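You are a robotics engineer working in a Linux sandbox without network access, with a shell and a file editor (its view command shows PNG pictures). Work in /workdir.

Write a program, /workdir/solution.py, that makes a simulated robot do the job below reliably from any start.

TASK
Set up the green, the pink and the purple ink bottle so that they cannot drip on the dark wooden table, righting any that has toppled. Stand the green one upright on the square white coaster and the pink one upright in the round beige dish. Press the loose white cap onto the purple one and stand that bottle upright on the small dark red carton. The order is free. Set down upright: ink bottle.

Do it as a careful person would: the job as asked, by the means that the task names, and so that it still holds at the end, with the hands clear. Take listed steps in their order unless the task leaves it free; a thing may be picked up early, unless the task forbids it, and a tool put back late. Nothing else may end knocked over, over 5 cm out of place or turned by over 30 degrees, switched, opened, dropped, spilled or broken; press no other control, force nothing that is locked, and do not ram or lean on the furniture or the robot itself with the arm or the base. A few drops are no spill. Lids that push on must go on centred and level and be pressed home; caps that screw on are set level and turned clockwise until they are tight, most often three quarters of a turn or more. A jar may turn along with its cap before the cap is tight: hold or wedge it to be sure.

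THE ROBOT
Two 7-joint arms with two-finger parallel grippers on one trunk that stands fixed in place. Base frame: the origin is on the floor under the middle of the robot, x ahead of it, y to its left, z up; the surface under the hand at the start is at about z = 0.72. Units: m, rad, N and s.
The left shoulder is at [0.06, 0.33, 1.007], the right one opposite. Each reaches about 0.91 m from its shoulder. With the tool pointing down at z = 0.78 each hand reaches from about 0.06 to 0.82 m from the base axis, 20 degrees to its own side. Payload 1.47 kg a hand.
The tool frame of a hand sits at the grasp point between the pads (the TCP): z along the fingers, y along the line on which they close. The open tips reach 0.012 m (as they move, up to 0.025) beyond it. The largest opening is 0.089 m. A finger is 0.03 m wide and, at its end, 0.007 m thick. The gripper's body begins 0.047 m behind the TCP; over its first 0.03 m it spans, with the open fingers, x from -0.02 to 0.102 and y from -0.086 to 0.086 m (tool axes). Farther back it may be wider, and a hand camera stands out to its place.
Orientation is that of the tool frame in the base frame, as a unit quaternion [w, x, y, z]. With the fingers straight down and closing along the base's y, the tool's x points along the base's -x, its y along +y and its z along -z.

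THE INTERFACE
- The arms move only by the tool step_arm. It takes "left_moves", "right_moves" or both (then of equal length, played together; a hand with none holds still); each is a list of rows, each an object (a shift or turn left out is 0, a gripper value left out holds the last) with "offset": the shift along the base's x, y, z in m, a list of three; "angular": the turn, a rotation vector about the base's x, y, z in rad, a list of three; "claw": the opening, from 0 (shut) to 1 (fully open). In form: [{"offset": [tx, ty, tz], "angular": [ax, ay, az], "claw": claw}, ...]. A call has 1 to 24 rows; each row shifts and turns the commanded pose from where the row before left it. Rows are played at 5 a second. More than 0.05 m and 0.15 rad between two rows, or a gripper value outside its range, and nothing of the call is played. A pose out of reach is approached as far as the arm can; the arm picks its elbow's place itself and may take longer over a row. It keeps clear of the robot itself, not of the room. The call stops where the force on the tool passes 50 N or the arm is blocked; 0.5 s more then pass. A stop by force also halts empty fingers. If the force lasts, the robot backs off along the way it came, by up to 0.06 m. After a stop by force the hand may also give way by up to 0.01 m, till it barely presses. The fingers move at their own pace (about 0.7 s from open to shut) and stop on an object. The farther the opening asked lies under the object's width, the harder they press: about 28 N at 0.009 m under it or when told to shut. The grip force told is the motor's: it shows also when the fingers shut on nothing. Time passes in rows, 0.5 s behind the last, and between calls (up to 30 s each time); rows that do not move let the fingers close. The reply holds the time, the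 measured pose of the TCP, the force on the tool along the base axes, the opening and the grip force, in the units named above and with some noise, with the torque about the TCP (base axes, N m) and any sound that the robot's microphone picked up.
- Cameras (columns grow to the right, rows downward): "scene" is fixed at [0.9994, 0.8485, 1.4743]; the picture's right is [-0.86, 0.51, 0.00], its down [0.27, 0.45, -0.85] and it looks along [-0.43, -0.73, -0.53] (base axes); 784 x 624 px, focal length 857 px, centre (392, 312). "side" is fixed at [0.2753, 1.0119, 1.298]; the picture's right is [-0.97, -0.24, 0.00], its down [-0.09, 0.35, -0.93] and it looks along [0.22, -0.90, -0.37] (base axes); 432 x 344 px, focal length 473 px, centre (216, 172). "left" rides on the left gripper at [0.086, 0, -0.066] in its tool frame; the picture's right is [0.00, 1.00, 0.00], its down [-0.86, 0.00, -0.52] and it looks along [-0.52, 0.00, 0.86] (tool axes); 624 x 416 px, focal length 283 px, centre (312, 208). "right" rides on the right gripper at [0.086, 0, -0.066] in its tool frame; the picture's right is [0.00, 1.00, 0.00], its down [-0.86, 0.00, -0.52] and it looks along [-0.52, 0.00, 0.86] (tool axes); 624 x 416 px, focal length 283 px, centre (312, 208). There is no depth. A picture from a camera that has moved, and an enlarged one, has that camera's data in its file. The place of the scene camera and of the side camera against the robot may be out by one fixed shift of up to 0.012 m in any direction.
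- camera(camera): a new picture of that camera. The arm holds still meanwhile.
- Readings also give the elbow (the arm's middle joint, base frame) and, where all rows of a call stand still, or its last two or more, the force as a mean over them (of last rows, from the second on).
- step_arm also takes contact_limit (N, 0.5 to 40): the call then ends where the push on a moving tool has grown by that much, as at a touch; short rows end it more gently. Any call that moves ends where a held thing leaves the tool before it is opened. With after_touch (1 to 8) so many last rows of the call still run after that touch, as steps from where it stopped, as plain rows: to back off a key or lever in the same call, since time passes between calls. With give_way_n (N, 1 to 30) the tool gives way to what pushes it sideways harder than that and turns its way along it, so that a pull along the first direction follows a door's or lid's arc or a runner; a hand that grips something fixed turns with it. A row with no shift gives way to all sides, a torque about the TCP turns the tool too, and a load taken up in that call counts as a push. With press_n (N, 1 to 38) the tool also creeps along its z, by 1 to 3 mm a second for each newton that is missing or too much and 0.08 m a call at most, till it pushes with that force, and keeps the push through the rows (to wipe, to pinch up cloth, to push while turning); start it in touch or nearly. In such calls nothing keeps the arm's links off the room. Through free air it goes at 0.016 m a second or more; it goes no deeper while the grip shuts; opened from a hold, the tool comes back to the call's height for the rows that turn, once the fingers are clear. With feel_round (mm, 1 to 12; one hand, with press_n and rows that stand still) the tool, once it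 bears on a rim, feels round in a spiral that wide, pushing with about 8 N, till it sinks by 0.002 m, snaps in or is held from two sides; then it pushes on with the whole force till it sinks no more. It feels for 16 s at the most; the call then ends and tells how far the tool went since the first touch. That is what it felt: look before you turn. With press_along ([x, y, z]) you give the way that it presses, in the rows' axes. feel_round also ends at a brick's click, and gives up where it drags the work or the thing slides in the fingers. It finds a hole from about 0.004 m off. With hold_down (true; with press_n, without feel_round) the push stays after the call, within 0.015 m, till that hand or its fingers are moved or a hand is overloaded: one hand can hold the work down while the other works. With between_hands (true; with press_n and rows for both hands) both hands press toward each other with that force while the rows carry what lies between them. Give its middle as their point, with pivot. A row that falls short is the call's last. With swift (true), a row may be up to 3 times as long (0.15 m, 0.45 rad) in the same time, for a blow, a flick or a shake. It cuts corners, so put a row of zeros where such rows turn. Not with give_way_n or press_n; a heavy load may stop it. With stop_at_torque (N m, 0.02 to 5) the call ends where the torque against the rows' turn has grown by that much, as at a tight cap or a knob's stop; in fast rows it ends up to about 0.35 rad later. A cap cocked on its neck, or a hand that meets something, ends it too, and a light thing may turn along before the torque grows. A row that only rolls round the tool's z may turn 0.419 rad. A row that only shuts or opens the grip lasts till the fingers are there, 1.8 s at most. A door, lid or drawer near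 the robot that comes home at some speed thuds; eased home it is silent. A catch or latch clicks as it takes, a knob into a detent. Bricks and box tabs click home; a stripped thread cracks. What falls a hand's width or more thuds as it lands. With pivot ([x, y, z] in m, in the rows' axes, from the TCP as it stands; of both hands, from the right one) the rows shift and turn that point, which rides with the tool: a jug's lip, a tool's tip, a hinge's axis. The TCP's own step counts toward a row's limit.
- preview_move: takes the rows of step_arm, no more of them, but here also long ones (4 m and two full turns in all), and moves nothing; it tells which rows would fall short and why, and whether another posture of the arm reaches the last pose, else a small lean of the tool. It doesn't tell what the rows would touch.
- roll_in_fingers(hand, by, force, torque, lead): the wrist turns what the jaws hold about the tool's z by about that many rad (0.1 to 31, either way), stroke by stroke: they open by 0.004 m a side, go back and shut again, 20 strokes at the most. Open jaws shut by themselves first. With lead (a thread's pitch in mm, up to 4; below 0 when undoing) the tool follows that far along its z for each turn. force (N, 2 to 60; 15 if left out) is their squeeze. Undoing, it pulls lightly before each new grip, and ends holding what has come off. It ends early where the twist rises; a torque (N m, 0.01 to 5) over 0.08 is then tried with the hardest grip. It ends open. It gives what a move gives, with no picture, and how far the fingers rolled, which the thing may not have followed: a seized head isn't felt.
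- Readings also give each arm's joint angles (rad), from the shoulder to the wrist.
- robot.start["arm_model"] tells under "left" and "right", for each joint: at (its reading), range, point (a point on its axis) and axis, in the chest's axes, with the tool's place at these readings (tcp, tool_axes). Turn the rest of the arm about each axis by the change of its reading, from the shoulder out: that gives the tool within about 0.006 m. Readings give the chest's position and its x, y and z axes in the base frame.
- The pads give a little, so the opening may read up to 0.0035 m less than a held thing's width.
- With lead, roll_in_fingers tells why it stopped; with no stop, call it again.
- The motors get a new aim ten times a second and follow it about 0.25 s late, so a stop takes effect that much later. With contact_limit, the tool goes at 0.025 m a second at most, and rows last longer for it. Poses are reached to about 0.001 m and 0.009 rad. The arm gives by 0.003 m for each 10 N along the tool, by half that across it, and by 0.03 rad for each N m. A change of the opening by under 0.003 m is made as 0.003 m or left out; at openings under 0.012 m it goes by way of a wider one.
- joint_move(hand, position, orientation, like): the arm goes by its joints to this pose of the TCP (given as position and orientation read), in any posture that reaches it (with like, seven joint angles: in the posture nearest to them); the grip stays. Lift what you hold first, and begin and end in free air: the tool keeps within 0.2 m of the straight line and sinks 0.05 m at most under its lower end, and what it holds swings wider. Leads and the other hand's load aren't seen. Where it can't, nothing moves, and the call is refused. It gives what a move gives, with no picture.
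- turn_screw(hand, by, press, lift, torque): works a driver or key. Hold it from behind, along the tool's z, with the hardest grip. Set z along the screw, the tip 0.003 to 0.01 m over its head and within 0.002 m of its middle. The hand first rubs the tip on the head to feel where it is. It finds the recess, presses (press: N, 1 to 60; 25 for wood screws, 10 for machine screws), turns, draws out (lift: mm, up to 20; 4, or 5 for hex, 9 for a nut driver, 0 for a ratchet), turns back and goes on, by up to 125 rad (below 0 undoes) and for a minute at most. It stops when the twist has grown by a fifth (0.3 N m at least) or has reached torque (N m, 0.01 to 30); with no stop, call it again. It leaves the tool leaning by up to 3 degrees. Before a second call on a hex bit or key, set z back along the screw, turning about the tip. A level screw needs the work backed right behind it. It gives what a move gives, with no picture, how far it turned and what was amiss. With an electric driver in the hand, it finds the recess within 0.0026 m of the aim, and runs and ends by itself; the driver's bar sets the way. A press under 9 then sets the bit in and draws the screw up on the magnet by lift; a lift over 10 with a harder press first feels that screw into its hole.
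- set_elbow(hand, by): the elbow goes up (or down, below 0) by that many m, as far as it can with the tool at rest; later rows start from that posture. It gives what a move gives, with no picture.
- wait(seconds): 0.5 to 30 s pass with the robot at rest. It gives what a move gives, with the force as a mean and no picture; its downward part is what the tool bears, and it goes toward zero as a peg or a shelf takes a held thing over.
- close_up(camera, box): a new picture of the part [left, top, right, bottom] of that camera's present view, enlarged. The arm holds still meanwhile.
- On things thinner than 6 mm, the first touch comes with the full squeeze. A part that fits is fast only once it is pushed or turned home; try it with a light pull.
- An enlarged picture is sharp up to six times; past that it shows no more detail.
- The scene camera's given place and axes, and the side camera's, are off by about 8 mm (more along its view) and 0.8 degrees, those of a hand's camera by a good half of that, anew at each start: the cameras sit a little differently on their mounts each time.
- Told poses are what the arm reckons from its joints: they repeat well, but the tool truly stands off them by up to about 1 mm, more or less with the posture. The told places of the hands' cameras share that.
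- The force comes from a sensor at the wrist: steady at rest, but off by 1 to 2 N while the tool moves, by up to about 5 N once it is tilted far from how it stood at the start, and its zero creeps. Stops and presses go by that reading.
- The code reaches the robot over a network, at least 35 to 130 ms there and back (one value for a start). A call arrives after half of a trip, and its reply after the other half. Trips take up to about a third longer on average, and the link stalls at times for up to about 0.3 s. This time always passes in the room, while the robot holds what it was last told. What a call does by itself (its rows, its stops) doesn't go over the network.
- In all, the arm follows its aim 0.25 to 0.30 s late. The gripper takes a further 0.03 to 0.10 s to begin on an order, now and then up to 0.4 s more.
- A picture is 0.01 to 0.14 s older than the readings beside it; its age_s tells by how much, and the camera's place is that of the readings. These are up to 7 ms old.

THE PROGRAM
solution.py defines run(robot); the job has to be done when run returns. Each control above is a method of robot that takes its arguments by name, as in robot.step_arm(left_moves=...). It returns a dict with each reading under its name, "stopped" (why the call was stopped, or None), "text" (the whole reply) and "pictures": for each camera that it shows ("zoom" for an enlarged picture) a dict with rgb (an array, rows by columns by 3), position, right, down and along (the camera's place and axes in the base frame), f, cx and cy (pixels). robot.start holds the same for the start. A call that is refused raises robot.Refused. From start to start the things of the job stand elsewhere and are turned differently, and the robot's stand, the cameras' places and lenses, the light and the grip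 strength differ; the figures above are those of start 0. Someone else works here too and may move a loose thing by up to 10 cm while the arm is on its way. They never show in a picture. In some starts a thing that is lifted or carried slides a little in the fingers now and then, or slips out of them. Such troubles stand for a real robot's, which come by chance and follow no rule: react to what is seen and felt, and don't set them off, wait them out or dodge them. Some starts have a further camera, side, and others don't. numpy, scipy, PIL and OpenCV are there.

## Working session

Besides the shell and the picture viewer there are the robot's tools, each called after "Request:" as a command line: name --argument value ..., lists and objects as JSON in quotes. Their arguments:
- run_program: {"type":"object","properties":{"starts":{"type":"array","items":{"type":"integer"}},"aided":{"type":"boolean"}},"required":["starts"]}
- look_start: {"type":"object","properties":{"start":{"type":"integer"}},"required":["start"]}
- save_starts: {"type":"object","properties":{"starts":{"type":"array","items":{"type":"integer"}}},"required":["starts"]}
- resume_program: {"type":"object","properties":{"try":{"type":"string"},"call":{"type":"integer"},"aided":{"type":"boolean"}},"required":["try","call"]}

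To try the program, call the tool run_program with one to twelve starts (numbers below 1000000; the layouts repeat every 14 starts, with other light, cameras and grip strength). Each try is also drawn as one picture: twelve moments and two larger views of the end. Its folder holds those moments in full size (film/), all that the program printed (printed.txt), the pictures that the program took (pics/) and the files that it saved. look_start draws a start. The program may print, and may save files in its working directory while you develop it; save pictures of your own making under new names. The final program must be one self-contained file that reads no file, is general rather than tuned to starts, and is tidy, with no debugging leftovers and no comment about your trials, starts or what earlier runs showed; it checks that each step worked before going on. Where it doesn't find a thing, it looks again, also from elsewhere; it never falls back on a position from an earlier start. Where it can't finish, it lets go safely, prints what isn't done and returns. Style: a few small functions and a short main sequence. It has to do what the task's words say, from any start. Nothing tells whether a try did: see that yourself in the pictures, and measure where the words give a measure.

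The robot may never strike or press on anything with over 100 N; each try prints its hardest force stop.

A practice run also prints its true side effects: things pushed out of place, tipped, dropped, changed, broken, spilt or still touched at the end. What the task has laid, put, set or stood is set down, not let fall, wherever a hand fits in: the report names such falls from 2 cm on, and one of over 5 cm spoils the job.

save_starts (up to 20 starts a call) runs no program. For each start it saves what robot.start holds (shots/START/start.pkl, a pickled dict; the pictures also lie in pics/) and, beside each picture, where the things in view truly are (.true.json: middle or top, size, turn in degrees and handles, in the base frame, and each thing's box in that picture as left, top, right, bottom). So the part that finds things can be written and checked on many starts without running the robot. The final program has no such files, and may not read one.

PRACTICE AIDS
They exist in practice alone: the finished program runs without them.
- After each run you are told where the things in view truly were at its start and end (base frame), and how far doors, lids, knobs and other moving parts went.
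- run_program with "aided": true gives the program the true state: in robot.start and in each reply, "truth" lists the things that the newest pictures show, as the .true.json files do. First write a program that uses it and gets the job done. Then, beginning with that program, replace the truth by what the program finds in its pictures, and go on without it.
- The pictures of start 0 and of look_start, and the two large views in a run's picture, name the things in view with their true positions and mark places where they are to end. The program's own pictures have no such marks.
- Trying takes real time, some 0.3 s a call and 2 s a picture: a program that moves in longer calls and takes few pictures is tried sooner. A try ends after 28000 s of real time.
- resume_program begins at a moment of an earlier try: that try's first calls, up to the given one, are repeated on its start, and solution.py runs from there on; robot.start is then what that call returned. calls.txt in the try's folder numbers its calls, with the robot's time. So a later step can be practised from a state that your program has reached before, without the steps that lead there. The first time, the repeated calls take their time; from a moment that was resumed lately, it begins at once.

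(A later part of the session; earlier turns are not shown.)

```bash
cd /workdir/dev && ls -t | head -40 && cat mk.sh && cat p1_see.py
```

```text
o2.txt
o1.txt
t8.py
sol.py
p3_job.py
p2_arm.py
e33.py
two.sh
e32.py
list20.txt
e31.py
p3_job.py.v6
p2_arm.py.v6
p1_see.py.v6
q30.py
q29.py
m0.png
caphover.pkl
q28.py
q27.py
q26.py
q25.py
p1_see.py
e30.py
p3_job.py.v5
p2_arm.py.v5
p1_see.py.v5
q24.py
q23.py
q22.py
q21.py
q20.py
drill.py
q14.py
q13.py
q12.py
q11.py
p3_job.v4
p2_arm.v4
p1_see.v4
#!/bin/bash
cd /workdir/dev; cat p1_see.py p2_arm.py p3_job.py > sol.py
if [ "$1" = final ]; then cp sol.py ../solution.py; else cat sol.py hook.py > ../solution.py; fi
python -c "import sys; sys.path.insert(0,'/workdir/dev'); import sol" && wc -l sol.py
"""Stands three ink bottles on their coaster, dish and carton, and caps the purple one.

The robot surveys the table with both hand cameras, calibrates them against each other, fits
coloured models of the things to the pictures and plans collision-free grasps. It looks again
before every grasp and every set-down, and surveys anew whenever something is not as expected.
"""
import itertools
from dataclasses import dataclass, replace

import cv2
import numpy as np
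from scipy import ndimage
from scipy.optimize import least_squares
from scipy.spatial import cKDTree
from scipy.spatial.transform import Rotation

X, Y, Z = np.eye(3)
SIGN = {"left": 1, "right": -1}
RANDOM = np.random.default_rng(0)


class Trouble(Exception):
    """A step did not work out: make things safe, look again and plan anew."""


def unit(v):
    return v / np.linalg.norm(v, axis=-1, keepdims=True)


def turn(rotvec):
    return Rotation.from_rotvec(rotvec).as_matrix()


def spin(axis, angles):
    return turn(np.multiply.outer(angles, axis))


def rotvec(matrix):
    return Rotation.from_matrix(matrix).as_rotvec()


def heading(angle):
    return np.array([np.cos(angle), np.sin(angle), 0.0])


def along(axis, start=Z):
    """The least rotation that takes start to this axis."""
    return Rotation.align_vectors(axis, start)[0].as_matrix()


# ---------------------------------------------------------------- shapes

# Ranges of hue (degrees), chroma and lightness, in log colour against the camera's white.
COLOURS = {
    "table": ((-29, 2), (0.13, 0.9), (-3.0, -0.35)),
    "green": ((-165, -95), (0.17, 3.0), (-3.0, 1.0)),
    "pink": ((18, 46), (0.42, 3.0), (-1.8, 1.0)),
    "purple": ((33, 95), (0.07, 0.42), (-0.95, 1.0)),
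    "red": ((2, 34), (0.17, 0.66), (-3.0, -0.25)),
    "beige": ((-51, -25), (0.11, 0.5), (-0.85, 1.0)),
    "white": ((-999, 999), (-1.0, 0.11), (-0.75, 1.0)),
}
COLOUR = {name: i for i, name in enumerate(COLOURS)}


@dataclass
class Shape:
    """Surface samples (z up from the middle of the base) with area vectors and colours."""
    points: np.ndarray
    areas: np.ndarray
    colours: np.ndarray
    radius: float
    height: float

    def __getitem__(self, pick):
        return replace(self, points=self.points[pick], areas=self.areas[pick], colours=self.colours[pick])


def lattice(area, spacing):
    i = np.arange(int(area / spacing ** 2) + 12) + 0.5
    return i / len(i), i * 0.6180339887 % 1


def lathe(profile, spacing):
    """A body of revolution; each (height, radius, colour) ends a band of that colour."""
    parts = []
    for (h0, r0, _), (h1, r1, colour) in zip([(0, 0, None)] + profile, profile):
        s, t = lattice(np.pi * (r0 + r1) * np.hypot(h1 - h0, r1 - r0), spacing)
        r, cos, sin = r0 + s * (r1 - r0), np.cos(2 * np.pi * t), np.sin(2 * np.pi * t)
        normals = np.c_[(h1 - h0) * cos, (h1 - h0) * sin, np.full(len(s), r0 - r1)]
        parts.append((np.c_[r * cos, r * sin, h0 + s * (h1 - h0)],
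                      normals * (2 * np.pi * r / len(s))[:, None], np.full(len(s), COLOUR[colour])))
    return Shape(*map(np.concatenate, zip(*parts)), max(r for _, r, _ in profile), profile[-1][0])


def block(size, colour, spacing):
    parts = []
    for normal in (X, -X, Y, -Y, Z):
        u, v = np.roll(normal, 1) * size, np.roll(normal, 2) * size
        area = np.linalg.norm(np.cross(u, v))
        s, t = lattice(area, spacing)
        points = (normal + Z) * size / 2 + np.outer(s - 0.5, u) + np.outer(t - 0.5, v)
        parts.append((points, np.tile(normal * area / len(s), (len(s), 1)), np.full(len(s), COLOUR[colour])))
    return Shape(*map(np.concatenate, zip(*parts)), min(size[:2]) / 2, size[2])


def cap_profile(h):
    return [(h, 0.0075, "white"), (h + 0.0135, 0.0075, "white"),
            (h + 0.022, 0.0023, "white"), (h + 0.022, 0, "white")]


def bottle(colour, r, h, capped):
    profile = [(0, r, colour), (0.009, r, colour), (0.23 * h, r, "white"), (0.31 * h, r, colour),
               (h - 0.0152, r, "white"), (h - 0.0072, r, colour)]
    top = [(h - 0.0018, 0.0075, colour), (h, 0.0075, colour)] + cap_profile(h)[1:]
    return lathe(profile + (top if capped else [(h, 0.0055, colour), (h, 0, colour)]), 0.0028)


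SHAPES = {
    "green": bottle("green", 0.0155, 0.08, True),
    "pink": bottle("pink", 0.0135, 0.09, True),
    "purple": bottle("purple", 0.0135, 0.09, False),
    "coaster": block(np.array([0.095, 0.095, 0.004]), "white", 0.003),
    "dish": lathe([(0, 0.034, "beige"), (0.036, 0.047, "beige"), (0.036, 0, "beige")], 0.004),
    "carton": block(np.array([0.08, 0.07, 0.06]), "red", 0.0045),
    "cap": lathe(cap_profile(0), 0.0012),
}
CAPPED_PURPLE = bottle("purple", 0.0135, 0.09, True)
PLACES = {"green": "coaster", "pink": "dish", "purple": "carton"}


@dataclass
class Thing:
    name: str
    shape: Shape
    p: np.ndarray
    R: np.ndarray

    @property
    def axis(self):
        return self.R[:, 2]

    @property
    def upright(self):
        return self.axis[2] > np.cos(0.14)

    @property
    def middle(self):
        return self.at(self.shape.height / 2)

    @property
    def points(self):
        return self.p + self.shape.points @ self.R.T

    def at(self, height):
        return self.p + height * self.axis

    def carried(self, p, R):
        """From the frame of a tool with this pose into the base frame."""
        return replace(self, p=p + R @ self.p, R=R @ self.R)

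    def gripped(self, p, R):
        """Into the frame of a tool with this pose, centred between its fingers."""
        middle, axis = (self.middle - p) @ R * [1, 0, 1], unit(self.axis @ R * [1, 0, 1])
        return replace(self, p=middle - axis * self.shape.height / 2, R=turn(Y * np.arctan2(axis[0], axis[2])))


# ---------------------------------------------------------------- seeing

def white_of(rgb):
    pixels = rgb[::3, ::3].reshape(-1, 3) + 1.0
    pixels = pixels[(pixels.max(1) < 250) & (pixels.max(1) < 1.35 * pixels.min(1))]
    return np.median(pixels[pixels.min(1) >= np.percentile(pixels.min(1), 75)], axis=0)


class View:
    """A picture, its camera's pose, and how well each pixel agrees with each colour (0: hidden)."""

    def __init__(self, camera, picture, blinds=()):
        self.camera, self.rgb, self.f, self.blinds = camera, picture["rgb"], picture["f"], blinds
        self.centre = np.array([picture["cx"], picture["cy"]])
        self.p = np.array(picture["position"], float)
        self.R = np.column_stack([picture["right"], picture["down"], picture["along"]])

    def develop(self, mount, white):
        self.p, self.R = self.p + self.R @ mount[:3], self.R @ turn(mount[3:])
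        log = np.log((cv2.GaussianBlur(self.rgb.astype(np.float32), (0, 0), 0.8) + 8) / np.float32(white + 8))
        a, b = log[..., 0] - log[..., 1], log[..., 2] - log[..., 1]
        values = np.degrees(np.arctan2(b, a)), np.hypot(a, b), log.mean(2)
        maps = [np.min([np.minimum(v - low, high - v) / soft
                        for v, (low, high), soft in zip(values, ranges, (6, 0.04, 0.2))], axis=0)
                for ranges in COLOURS.values()]
        maps = np.clip(np.dstack(maps), -1, 1)
        maps = np.maximum(maps, -0.3 - 0.7 * np.maximum(maps[..., :1], 0))  # bare table speaks most against
        free = np.ones(a.shape, np.uint8)
        for part in self.blinds:
            if ((part - self.p) @ self.R[:, 2]).min() > 0.02:
                cv2.fillConvexPoly(free, cv2.convexHull(np.int32(self.project(part))), 0)
        self.maps = np.pad(maps * free[..., None], ((1, 1), (1, 1), (0, 0))).astype(np.float32)
        return self

    def project(self, points):
        local = (points - self.p) @ self.R
        return local[..., :2] / np.maximum(local[..., 2:], 1e-3) * self.f + self.centre

    def pixels(self, points):
        """Indices into maps; what is out of the picture lands on their empty border."""
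        uv = self.project(points) + 1
        rows, columns, _ = self.maps.shape
        return np.clip(uv[..., 1], 0, rows - 1).astype(int), np.clip(uv[..., 0], 0, columns - 1).astype(int)

    def read(self, shape, p, R, colours=None):
        """For a batch of poses: each sample's apparent area and its pixel's agreement."""
        points = p[:, None] + shape.points @ R.transpose(0, 2, 1)
        eye = np.einsum("kij,ki->kj", R, self.p - p)
        facing = eye @ shape.areas.T - (shape.areas * shape.points).sum(1)
        range2 = (eye ** 2).sum(1)[:, None] - 2 * eye @ shape.points.T + (shape.points ** 2).sum(1)
        colours = shape.colours if colours is None else colours
        return np.maximum(facing, 0) / range2 ** 1.5, self.maps[(*self.pixels(points), colours)]


def features(view, table):
    """SIFT features of the picture as seen from straight above, with their rays."""
    lens = np.array([[view.f, 0, view.centre[0] - 0.5], [0, view.f, view.centre[1] - 0.5], [0, 0, 1]])
    warp = lens @ view.R.T @ np.column_stack([Y / 1000, X / 1000, [0.35, -0.45, table + 0.015] - view.p])
    grey = cv2.warpPerspective(cv2.cvtColor(view.rgb, cv2.COLOR_RGB2GRAY), warp, (900, 750),
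                               flags=cv2.WARP_INVERSE_MAP | cv2.INTER_CUBIC)
    sift = cv2.SIFT_create(contrastThreshold=0.012, enable_precise_upscale=True)
    keys, codes = sift.detectAndCompute(grey, None)
    return unit(np.array([(*k.pt, 1) for k in keys]).reshape(-1, 3) @ (np.linalg.inv(lens) @ warp).T), codes


def calibrate(views, table):
    """How each camera truly sits on its mount (shift, turn), and the table's true height."""
    found = [features(view, table) for view in views]
    pairs = [(i, j, found[i][0][a.queryIdx], found[j][0][a.trainIdx])
             for i, j in itertools.combinations(range(len(views)), 2) if min(len(found[i][0]), len(found[j][0])) > 2
             for a, b in cv2.BFMatcher().knnMatch(found[i][1], found[j][1], k=2) if a.distance < 0.8 * b.distance]
    first, second, rays1, rays2 = map(np.array, zip(*pairs))
    cameras = ["left", "right", "scene"]
    owner = [cameras.index(view.camera) for view in views]
    told_p, told_R = np.array([view.p for view in views]), np.array([view.R for view in views])
    prior = np.repeat([0.004, 0.008] * 2 + [0.012, 0.015] + [0.0002, 0.0004] * len(views), 3)

    def meet(x, use):
        """How far the paired rays miss each other, and at what height."""
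        mounts = x.reshape(-1, 6)[owner] + x.reshape(-1, 6)[3:]
        p, R = told_p + np.einsum("nij,nj->ni", told_R, mounts[:, :3]), told_R @ turn(mounts[:, 3:])
        a = np.einsum("nij,nj->ni", R[first[use]], rays1[use])
        b = np.einsum("nij,nj->ni", R[second[use]], rays2[use])
        base, normal = p[second[use]] - p[first[use]], np.cross(a, b)
        reach = (np.cross(base, b) * normal).sum(1) / (normal ** 2).sum(1)
        return (base * unit(normal)).sum(1), p[first[use], 2] + reach * a[:, 2]

    def residuals(x):
        miss, height = meet(x, use)
        return np.r_[miss * 4 / gate, x / prior, np.full(4, (height[flat].mean() - table) / 0.001)]

    x, level = np.zeros(len(prior)), table
    for gate, window in ((0.03, 0.012), (0.005, 0.006), (0.002, 0.003), (0.002, 0.003)):
        miss, height = meet(x, slice(None))
        use = (abs(miss) < gate) & (height > table - 0.04) & (height < table + 0.18)
        level = np.median(height[use & (abs(height - level) < 2 * window)])
        flat = abs(height[use] - level) < window
        x = least_squares(residuals, x, loss="soft_l1", x_scale=prior, ftol=1e-5).x
        level = np.median(meet(x, use)[1][flat])
    return dict(zip(cameras, x.reshape(-1, 6))), level


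def agreement(shape, p, R, views):
    """For a batch of poses: the share of the least agreeing colour that shows where it is in view."""
    groups = (shape.colours[:, None] == np.unique(shape.colours)).astype(float)
    shown = seen = 0
    for view in views:
        area, agrees = view.read(shape, p, R)
        shown += (area * (agrees > 0)) @ groups / (area @ groups + 1e-12)
        seen += (area * (agrees != 0)) @ groups / (area @ groups + 1e-12)
    return (shown / np.maximum(seen, len(views) / 2)).min(1)


def colour_volume(views, cells):
    """For each cell and colour: the share of the views that show this colour there."""
    shown = seen = 0
    for view in views:
        agrees = view.maps[view.pixels(cells)]
        shown, seen = shown + np.uint8(agrees > 0), seen + np.uint8(agrees[..., :1] != 0)
    return shown / np.maximum(seen, np.float32(len(views) / 2))


def shows(thing, views):
    return any(agreement(thing.shape, thing.p[None], thing.R[None], [view])[0] > 0.35 for view in views)


def gain(thing, p, R, views):
    """By what share of the visible surface these poses match better than the present one."""
    score, total = 0, 1e-9
    for view in views:
        area, agrees = view.read(thing.shape, np.r_[thing.p[None], p], np.r_[thing.R[None], R])
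        area = area * np.sum((view.p - thing.middle) ** 2)
        seen = (area * (agrees != 0)).sum(1) + 1e-9
        score += (area * agrees).sum(1) * seen[0] / np.maximum(seen, 0.6 * seen[0])
        total += seen[0]
    return (score[1:] - score[0]) / total


def fit(thing, views, shifts, turns=(), rounds=10, doubt=0.0):
    """Moves the thing by mixes of these shifts and turns to match the views; doubt holds it back."""
    basis = np.array([(*s, 0, 0, 0) for s in shifts] + [(0, 0, 0, *t) for t in turns])

    def poses(mixes):
        R = turn(mixes @ basis[:, 3:])
        return thing.middle + mixes @ basis[:, :3] + R @ (thing.p - thing.middle), R @ thing.R

    mean, spread = np.zeros(len(basis)), np.eye(len(basis))
    for _ in range(rounds):
        tries = mean + RANDOM.normal(size=(20 * len(basis), len(basis))) @ np.linalg.cholesky(spread).T
        costs = doubt * (tries ** 2).sum(1) - gain(thing, *poses(tries), views)
        best = tries[np.argsort(costs)[:len(tries) // 4]]
        spread = 0.75 * (best - mean).T @ (best - mean) / len(best) + 0.1 * spread
        mean = best.mean(0)
    return Thing(thing.name, thing.shape, *poses(mean))


def settle(thing, views, table, reach):
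    """Fits a thing that is at rest, within about this reach of where it is supposed."""
    if thing.name not in PLACES:
        thing = replace(thing, p=np.r_[thing.p[:2], table + thing.shape.radius * (not thing.upright)])
        return fit(thing, views, [X * reach, Y * reach], [Z * reach * (30 if thing.upright else 100)])
    sideways = thing.R.T[:2] * min(reach / thing.shape.height * 3, 0.3)
    thing = fit(thing, views, np.eye(3) * reach, sideways)
    if thing.axis[2] > 0.98:
        thing = replace(thing, p=thing.middle - Z * thing.shape.height / 2, R=np.eye(3))
        if abs(thing.p[2] - table) < 0.0025:
            return fit(replace(thing, p=np.r_[thing.p[:2], table]), views, [X * 0.001, Y * 0.001], rounds=6)
        return fit(thing, views, np.eye(3) * 0.001, rounds=6)
    return thing


def halo(thing, views):
    """How much the thing's own colour goes on beyond its outline (0 to 1)."""
    shares, margin = [], 0.003 if thing.name == "cap" else 0.007
    for view in views:
        outline = view.project(thing.points)
        outline = outline[cv2.convexHull(np.float32(outline), returnPoints=False)[:, 0]]
        outline = outline + unit(outline - outline.mean(0)) * view.f * margin / np.linalg.norm(thing.p - view.p)
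        ring = np.linspace(outline, np.roll(outline, 1, 0), 4, endpoint=False).reshape(-1, 2)
        u, v = np.clip(ring + 1, 0, np.array(view.maps.shape[1::-1]) - 1).astype(int).T
        shares += list(view.maps[v, u, np.bincount(thing.shape.colours).argmax()])
    return np.mean([s > 0 for s in shares if s] or [1])


def merit(thing, views):
    """How believable it is that the thing rests here."""
    propped = 0.15 < abs(thing.axis[2]) < 0.95
    blending = halo(thing, views) * (0.3 if thing.name in PLACES else 1)
    return agreement(thing.shape, thing.p[None], thing.R[None], views)[0] - blending - 0.05 * propped


def likeliest(things, views):
    return max(things, key=lambda thing: merit(thing, views))


CELL = 0.005


def grid(table):
    return np.stack(np.meshgrid(np.arange(0.3, 0.97, CELL), np.arange(-0.45, 0.45, CELL),
                                table + np.arange(0.5, 34) * CELL, indexing="ij"), axis=-1)


def guesses(name, shape, volume, cells):
    """Batches of poses that would explain the strongest blobs of the thing's colour."""
    blob, angles = volume[..., shape.colours[0]], np.arange(0, 2 * np.pi, 0.2)
    lying = [[along(heading(a) * np.cos(rise) + Z * np.sin(rise)) for a in angles] for rise in (0, 0.35, -0.35, 0.7)]
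    if name in PLACES:
        blob, stances = ndimage.gaussian_filter(blob, 0.8), [[np.eye(3)]] + lying
        shoulder = shape.points[shape.colours == shape.colours[0], 2].max()
        anchors = np.outer([0.05, 0.27, 0.85, 0.92, 1], shoulder * Z)
    else:
        layer, size = int(shape.height * 0.45 / CELL), shape.radius / CELL / 2
        blob, cells = blob[:, :, layer:layer + 1], cells[:, :, layer:layer + 1]
        blob = ndimage.gaussian_filter(blob, size) - 0.7 * ndimage.gaussian_filter(blob, 2.5 * size)
        stances = [[np.eye(3)], *np.split(np.array(lying[0]), 4)] if name == "cap" else np.split(spin(Z, angles / 2), 4)
        anchors = [(layer + 0.5) * CELL * Z + aside * shape.radius * heading(a)
                   for aside, a in [(0, 0), *itertools.product([0.55], range(6))]]
    peaks = np.argwhere(blob == ndimage.maximum_filter(blob, 5))
    for peak, turns in itertools.product(peaks[np.argsort(-blob[tuple(peaks.T)])[:6]], stances):
        poses = [(cells[tuple(peak)] - R @ anchor, R) for anchor in anchors for R in turns]
        yield map(np.array, zip(*poses))


def find(name, shape, views, volume, cells, table, known, last=None):
    """The pose that fits best, be it where the thing was last seen or at a blob of its colour."""
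    candidates = [replace(last, shape=shape[::3])] if last else []
    for p, R in guesses(name, shape, volume, cells):
        best = agreement(shape[::4], p, R, views).argmax()
        thing = Thing(name, shape[::3], p[best], R[best])
        if all(np.linalg.norm(other.points - thing.middle, axis=1).min() > 0.009 for other in known if name == "cap"):
            candidates.append(thing)
    candidates.sort(key=lambda thing: -merit(thing, views))
    thing = likeliest([settle(t, views, table, 0.005) for t in candidates[:4]], views)
    if name == "cap":  # standing or lying, it makes much the same blob
        stances = [replace(thing, p=thing.middle - 0.01 * axis, R=along(axis)) for axis in (Z, *map(heading, range(6)))]
        thing = likeliest([settle(t, views, table, 0.002) for t in stances], views)
    return settle(replace(thing, shape=shape), views, table, 0.0015)


def vacated(thing, views):
    """Whether bare table shows where the thing was."""
    bare = own = 0
    for view in (view for view in views if unit(view.p - thing.middle)[2] > 0.3):
        area, agrees = view.read(thing.shape, thing.p[None], thing.R[None])
        table = view.read(thing.shape, thing.p[None], thing.R[None], COLOUR["table"])[1]
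        bare += area[table > 0.5].sum() / area.sum()
        own += area[agrees > 0].sum() / area.sum()
    return bare > max(0.4, 0.6 * own)


def registered(views, thing):
    """The views that show this thing well, each shifted to show it exactly at its place."""
    for view in views:
        seen = fit(thing, [view], view.R.T[:2] * 0.0012)
        if shows(seen, [view]):
            view.p = view.p + thing.p - seen.p
            yield view


def surroundings(top):
    """Points that fill the space of the stacks left of this table top and of the lamp right of it."""
    (front, right, z), left = top.min(0), top[:, 1].max()
    spaces = (np.mgrid[front + 0.07:1.05:0.025, left + 0.04:left + 0.3:0.025, z + 0.27:z:-0.025],
              np.mgrid[front + 0.3:1.05:0.025, right - 0.14:right - 0.35:-0.025, z + 0.36:z:-0.025])
    return np.concatenate([space.reshape(3, -1).T for space in spaces])


def carve(views, cells, things):
    """Points of whatever else stands on or by the table, and the middles of its freest patches."""
    table = np.array([view.maps[(*view.pixels(cells), COLOUR["table"])] for view in views])
    seen, through = (table != 0).sum(0), (table > 0.9).sum(0)
    bare = ndimage.binary_opening((table[..., 0] > 0).sum(0) >= np.maximum(3, seen[..., 0] / 2), np.ones((3, 3)))
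    patches = ndimage.label(bare)[0]
    bare &= np.bincount(patches.ravel())[patches] > 150
    if not bare.any():
        raise Trouble("the table is not in view")
    top, known = np.zeros((2, *bare.shape), np.uint8)
    cv2.fillConvexPoly(top, cv2.convexHull(np.int32(np.argwhere(bare)[:, ::-1])), 1)
    for thing in things:
        footprint = np.int32(np.round((thing.points - cells[0, 0, 0])[:, 1::-1] / CELL))
        cv2.fillConvexPoly(known, cv2.convexHull(footprint), 1)
    solid = (through == 0) & (seen >= 3)
    solid[..., 0] = ndimage.binary_opening(solid[..., 0] & ndimage.binary_erosion(top), np.ones((3, 3)))
    solid[ndimage.binary_dilation(known, iterations=2)] = False
    for k in range(1, solid.shape[2]):  # only what rises from the table, with little overhang
        solid[..., k] &= ndimage.maximum_filter(solid[..., k - 1], 3 if k % 6 == 1 else 1)
    room = ndimage.distance_transform_edt(top & ~solid.any(2) & (known == 0)) * (cells[:, :, 0, 0] < 0.6)
    peaks = (room == ndimage.maximum_filter(room, 9)) & (room >= min(room.max(), 6))
    free = cells[peaks][np.argsort(-room[peaks])[:8], 0] - Z * CELL / 2
    return np.r_[cells[solid & ~ndimage.binary_erosion(solid)], surroundings(cells[bare][:, 0])], free
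```

```bash
cd /workdir/dev && cat p2_arm.py
```

```text
# ---------------------------------------------------------------- arms and hands

UPPER_ARM, FOREARM, WRIST = np.array([[0.0525, 0, 0.293], [-0.0775, 0, 0.3425], [-0.076, 0, 0.2468]])
FLANGE = np.diag([-1.0, -1, 1])
JOINT_RANGES = np.array([[-3.05, -2.02, -3.05, -0.05, -3.05, -1.65, -3.05], [3.05, 2.05, 3.05, 3.15, 3.05, 3.1, 3.05]])
FINGER_TIP = 0.025
FULL_OPENING = 0.089
STAND_OFF = 0.07


def leaning(yaw, lean):
    """The tool's axes when it leans from straight down towards a heading, the camera on top."""
    return spin(Z, yaw) @ spin(Y, -lean) @ np.diag([1.0, -1, -1])


def effort(q, other):
    """How unlike two postures are."""
    return (q - other) ** 2 @ [0.3, 1, 0.3, 1, 1, 1, 1]


def hand_boxes(opening, held=None):
    """Low and high corners of boxes round the hand's +y half and its load, in the tool's frame."""
    w = opening / 2
    boxes = [((-0.015, w, 0.012), (0.015, w + 0.007, FINGER_TIP)),
             ((-0.015, w, -0.016), (0.015, w + 0.013, 0.012)),
             ((-0.016, w, -0.033), (0.016, w + 0.026, -0.016)),
             ((-0.02, w, -0.047), (0.02, w + 0.044, -0.033)),
             ((-0.027, -1, -0.09), (0.027, max(0.051, w + 0.05), -0.047)),
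             ((-0.04, -1, -0.16), (0.04, 0.052, -0.09)),
             ((-0.052, -1, -0.3), (0.052, 0.052, -0.16)),
             ((0, -1, -0.13), (0.103, 0.013, -0.049))]
    if held:
        r = held.shape.radius
        boxes += [(held.at(h) - r, held.at(h) + r) for h in np.linspace(r, held.shape.height - r, 5)]
    return np.array(boxes)


def lowest(p, R, boxes):
    """The height of the lowest corner of the boxes and their mirror images."""
    picks = itertools.product((0, 1), (-1, 1), (0, 1))
    corners = np.concatenate([np.c_[boxes[:, i, 0], side * boxes[:, 1, 1], boxes[:, k, 2]] for i, side, k in picks])
    return p[..., 2] + (R[..., 2, :] @ corners.T).min(-1)


def kept_above(floor, p, R, opening):
    """How far back along its axis the tool must stay for its fingertips to clear the floor."""
    return np.maximum(floor + 0.002 - lowest(p, R, hand_boxes(opening)[:1]), 0) / np.maximum(-R[..., 2, 2], 0.01)


class Obstacles:
    def __init__(self, points, table):
        self.points, self.table, self.tree = points, table, cKDTree(points)

    def distance(self, points):
        return np.minimum(self.tree.query(points, distance_upper_bound=0.13)[0], points[:, 2] - self.table)

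    def gap(self, p, R, boxes):
        """The room round a tool's boxes, up to 0.03 m; below zero where something is inside."""
        local = (self.points[self.points[:, 2] > lowest(p, R, boxes) - 0.03] - p) @ R
        local[:, 1] = abs(local[:, 1])
        local = local[((local > boxes[:, 0].min(0) - 0.03) & (local < boxes[:, 1].max(0) + 0.03)).all(1), None]
        return np.maximum(boxes[:, 0] - local, local - boxes[:, 1]).max(2).min(initial=0.03)


class Arm:
    """The kinematics of one arm."""

    def __init__(self, name):
        self.name, self.sign = name, SIGN[name]
        self.shoulder = np.array([0.06, 0.33 * self.sign, 1.007])
        self.senses = np.array([-self.sign, 1] * 3 + [-self.sign])

    def links(self, q):
        """Elbow, wrist and the tool's pose for these joint angles."""
        frames = list(itertools.accumulate(map(spin, [Z, Y] * 4, (q * self.senses).T), np.matmul))
        elbow = self.shoulder + frames[2] @ UPPER_ARM
        wrist = elbow + frames[3] @ FOREARM
        return elbow, wrist, wrist + frames[5] @ WRIST, frames[6] @ FLANGE

    def postures(self, p, R):
        """Joint angles that reach a batch of poses, sampled by the last joint, and the pose of each."""
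        pose, q7, flipped = map(np.ravel, np.meshgrid(range(len(p)), np.linspace(-2.9, 2.9, 59), (False, True)))
        last = R[pose] @ FLANGE @ spin(Z, -q7)
        reach = np.einsum("nij,ni->nj", last, p[pose] - self.shoulder) - WRIST
        a, b = np.linalg.norm([UPPER_ARM, FOREARM], axis=1)
        cos4 = ((reach ** 2).sum(1) - a ** 2 - b ** 2) / (2 * a * b)
        q4 = np.arccos(np.clip(cos4, -1, 1)) + np.arccos(UPPER_ARM @ FOREARM / a / b)
        arm = spin(Y, -q4) @ UPPER_ARM + FOREARM
        sin5 = -reach[:, 1] / arm[:, 0]
        q5 = np.arctan2(sin5, np.where(flipped, -1, 1) * np.sqrt(np.maximum(1 - sin5 ** 2, 0)))
        q6 = np.arctan2(arm[:, 0] * np.cos(q5), arm[:, 2]) - np.arctan2(reach[:, 0], reach[:, 2])
        upper = last @ spin(Y, -q6) @ spin(Z, -q5) @ spin(Y, -q4)
        lean = np.where(upper[:, 0, 2] >= upper[:, 2, 0], 1, -1)
        q1, q3 = np.arctan2(*(lean * upper[:, 1::-1, 2].T)), np.arctan2(lean * upper[:, 2, 1], -lean * upper[:, 2, 0])
        q2 = lean * np.arccos(np.clip(upper[:, 2, 2], -1, 1))
        q = np.c_[q1, q2, q3, q4, q5, (q6 + 2.4) % (2 * np.pi) - 2.4, q7] * self.senses
        valid = (abs(cos4) < 1) & (abs(sin5) < 1)
        return q[valid], pose[valid]

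    def strain(self, q, obstacles):
        """Low where the elbow is up and in, the wrist is clear and no joint is near its end."""
        elbow, wrist, _, _ = self.links(q)
        excess = np.c_[(0.2 - np.minimum(q - JOINT_RANGES[0], JOINT_RANGES[1] - q)) / 0.07, (0.7 - q[:, 3]) / 0.08,
                       (abs(self.sign * elbow[:, 1] - 0.31) - 0.18) / 0.02, (-0.12 - elbow[:, 0]) / 0.02,
                       (0.2 - wrist[:, 0]) / 0.02, (0.09 - obstacles.distance(wrist)) / 0.008]
        return np.exp(excess).sum(1) + 2 * (1.3 - elbow[:, 2]) + 0.02 * (q[:, ::2] ** 2).sum(1) + 0.3 * (q[:, 5] < 0)

    def best_postures(self, p, R, obstacles, near=None, loyalty=0.05):
        """For a batch of poses: the least strain (infinite if out of reach) and its joint angles."""
        q, pose = self.postures(p, R)
        cost = self.strain(q, obstacles)
        if near is not None:
            cost += loyalty * effort(q, np.broadcast_to(near, (len(p), 7))[pose])
        costs, best, order = np.full(len(p), np.inf), np.zeros((len(p), 7)), np.argsort(-cost)
        costs[pose[order]], best[pose[order]] = cost[order], q[order]
        return costs, best

    def at_heights(self, q, heights, obstacles):
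        """Postures like q with the tool at these heights, or as near to them as it reaches."""
        _, _, p, R = self.links(np.tile(q, (len(heights), 1)))
        start, p[:, 2] = p[0, 2], heights
        costs, postures = self.best_postures(p, R, obstacles, q, 3)
        reached, postures = np.r_[start, heights[costs < 9]], np.r_[[q], postures[costs < 9]]
        return postures[abs(reached - heights[:, None]).argmin(1)]

    def route(self, first, last, obstacles, leg, bulge):
        """Postures that change evenly from first to last while the tool keeps to a line or a bow."""
        start, end = self.links(np.array([first, last]))[2]
        count = int(max(abs(last - first).max() / 0.7, np.linalg.norm(end - start) / leg)) + 2 + bulge.any()
        shares = np.linspace(0, 1, count)
        path = first + np.outer(shares, last - first)
        p = start + np.outer(shares, end - start) + np.outer(np.sin(np.pi * shares), bulge)
        costs, postures = self.best_postures(p, self.links(path)[3], obstacles, path, 3)
        return np.where(((costs < 9) & (shares % 1 > 0))[:, None], postures, path)

    def room(self, route, boxes, obstacles):
        """The least room round the hand and the wrist along a route, up to 0.02 m."""
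        samples = np.linspace(route[:-1], route[1:], max(4, 32 // len(route))).reshape(-1, 7)
        _, wrists, ps, Rs = self.links(samples)
        return min(0.02, lowest(ps, Rs, boxes).min() - obstacles.table, obstacles.distance(wrists).min() - 0.06,
                   *(obstacles.gap(*pose, boxes) for pose in zip(ps, Rs)))

    def level_route(self, first, last, levels, boxes, obstacles, leg, bows=0):
        """The route on the first of these levels that has ample room, else the roomiest; and its room."""
        ends = np.stack([self.at_heights(q, np.maximum(levels, self.links(q[None])[2][0, 2]), obstacles)
                         for q in (first, last)], axis=1)
        straight = ((pair, np.zeros(3)) for pair in ends)
        bowed = ((pair, RANDOM.normal(0.04 * Z, 0.06)) for pair in RANDOM.choice(ends, bows))
        best, most = None, -np.inf
        for pair, bulge in itertools.chain(straight, bowed):
            if most > (0.008 if bulge.any() else 0.019):
                break
            route = self.route(*pair, obstacles, leg, bulge)
            if (room := self.room(route, boxes, obstacles)) > most:
                best, most = route, room
        return best, most

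    def lowered(self, route, floors, levels, boxes, obstacles):
        """The route let down level by level, without dips, as far as it keeps its room."""
        order = list(range(len(route)))
        for level, i in itertools.product(levels[::-1], order + order[::-1]):
            heights, part, trial = self.links(route)[2][:, 2], slice(max(i - 1, 0), i + 2), route.copy()
            floor = {0: floors[0], order[-1]: floors[1]}.get(i, heights[part].min())
            if heights[i] > max(level, floor) + 0.005:
                trial[i] = self.at_heights(route[i], np.array([max(level, floor)]), obstacles)[0]
                if self.room(trial[part], boxes, obstacles) >= min(self.room(route[part], boxes, obstacles), 0.018):
                    route = trial
        return route


class Hand(Arm):
    def __init__(self, robot, name, readings):
        super().__init__(name)
        self.robot, self.readings, self.other = robot, readings, None
        self.held = None  # the thing in the fingers, in the tool's frame
        self.engaged = None  # the opening that frees the fingers, while they are round a thing

    @property
    def pose(self):
        w, x, y, z = self.readings[self.name + "_orientation"]
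        return np.array(self.readings[self.name + "_position"]), Rotation.from_quat([x, y, z, w]).as_matrix()

    @property
    def joints(self):
        return np.array(self.readings[self.name + "_joint angles"])

    @property
    def width(self):
        return self.readings[self.name + "_gripper_width"]

    @property
    def load(self):
        return self.held.carried(*self.pose)

    def parts(self, count):
        """Lattices of points that fill the convex parts of the hand and the forearm."""
        (p, R), (elbow, wrist, _, _) = self.pose, self.links(self.joints)
        steps = np.array(list(itertools.product(np.linspace(0, 1, count), repeat=3)))
        boxes = np.maximum(hand_boxes(self.width), [-1, 0, -1])
        forearm = np.linspace(elbow, wrist, count)[:, None] + (steps - 0.5) * 0.11
        return [p + (low + steps * (high - low)) * [1, side, 1] @ R.T
                for low, high in boxes for side in (1, -1)] + [forearm.reshape(-1, 3)]

    def check_load(self):
        if self.held and self.width < 2 * self.held.shape.radius - 0.0045:
            name, self.held = self.held.name, None
            raise Trouble(f"the {name} left the fingers")

    def note(self, reply, may_stop):
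        self.readings.update(reply)
        self.check_load()
        self.other.check_load()
        if reply["stopped"] and not may_stop:
            raise Trouble(f"the {self.name} hand was stopped: {reply['stopped']}")
        return reply

    def play(self, rows, may_stop=True, **options):
        return self.note(self.robot.step_arm(**{self.name + "_moves": rows}, **options), may_stop)

    def swing(self, start, q):
        """Follows a straight line through joint space, in shorter legs where long ones are refused."""
        length, (_, _, (p,), (R,)) = abs(q - start).max(), self.links(q[None])
        if length < 1:
            orientation = np.roll(Rotation.from_matrix(R).as_quat(), 1).tolist()
            try:
                return self.note(self.robot.joint_move(hand=self.name, position=p.tolist(), orientation=orientation,
                                                       like=q.tolist()), False)
            except self.robot.Refused:
                if length < 0.2:
                    return self.move(p, R)
        self.swing(start, (start + q) / 2)
        self.swing((start + q) / 2, q)

    def move(self, p, R=None, **options):
        """Moves the tool on a short straight line."""
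        start, R0 = self.pose
        shift, twist = p - start, np.zeros(3) if R is None else rotvec(R @ R0.T)
        count = int(max(np.linalg.norm(shift), np.linalg.norm(twist) / 3) / 0.035) + 1
        row = {"offset": (shift / count).tolist(), "angular": (twist / count).tolist()}
        self.play([row] * count, False, **options)
        if np.linalg.norm(self.pose[0] - p) > 0.008:
            raise Trouble(f"the {self.name} hand fell short")

    def move_exactly(self, p, R, **options):
        self.move(p, R, **options)
        for _ in range(3):
            error = p - self.pose[0]
            if np.linalg.norm(error) > 0.0006:
                self.play([{"offset": (0.6 * error).tolist()}, {}])

    def touch_down(self, most):
        """Sinks gently until the hand meets something; returns whether it did."""
        rows = [{"offset": [0, 0, -0.0012]}] * min(24, int(most / 0.0012))
        return bool(self.play(rows, contact_limit=2)["stopped"])

    def set_fingers(self, opening):
        self.play([{"claw": opening / FULL_OPENING}])

    def grip(self, thing):
        diameter = 2 * thing.shape.radius
        self.set_fingers(diameter - 0.009)
        if not -0.004 < self.width - diameter < 0.002:
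            raise Trouble(f"the fingers did not close on the {thing.name}")
        self.held = thing.gripped(*self.pose)

    def let_go(self):
        self.held = None
        self.set_fingers(self.engaged)
        p, R = self.pose
        self.engaged = None
        self.move(p - STAND_OFF * R[:, 2])
```

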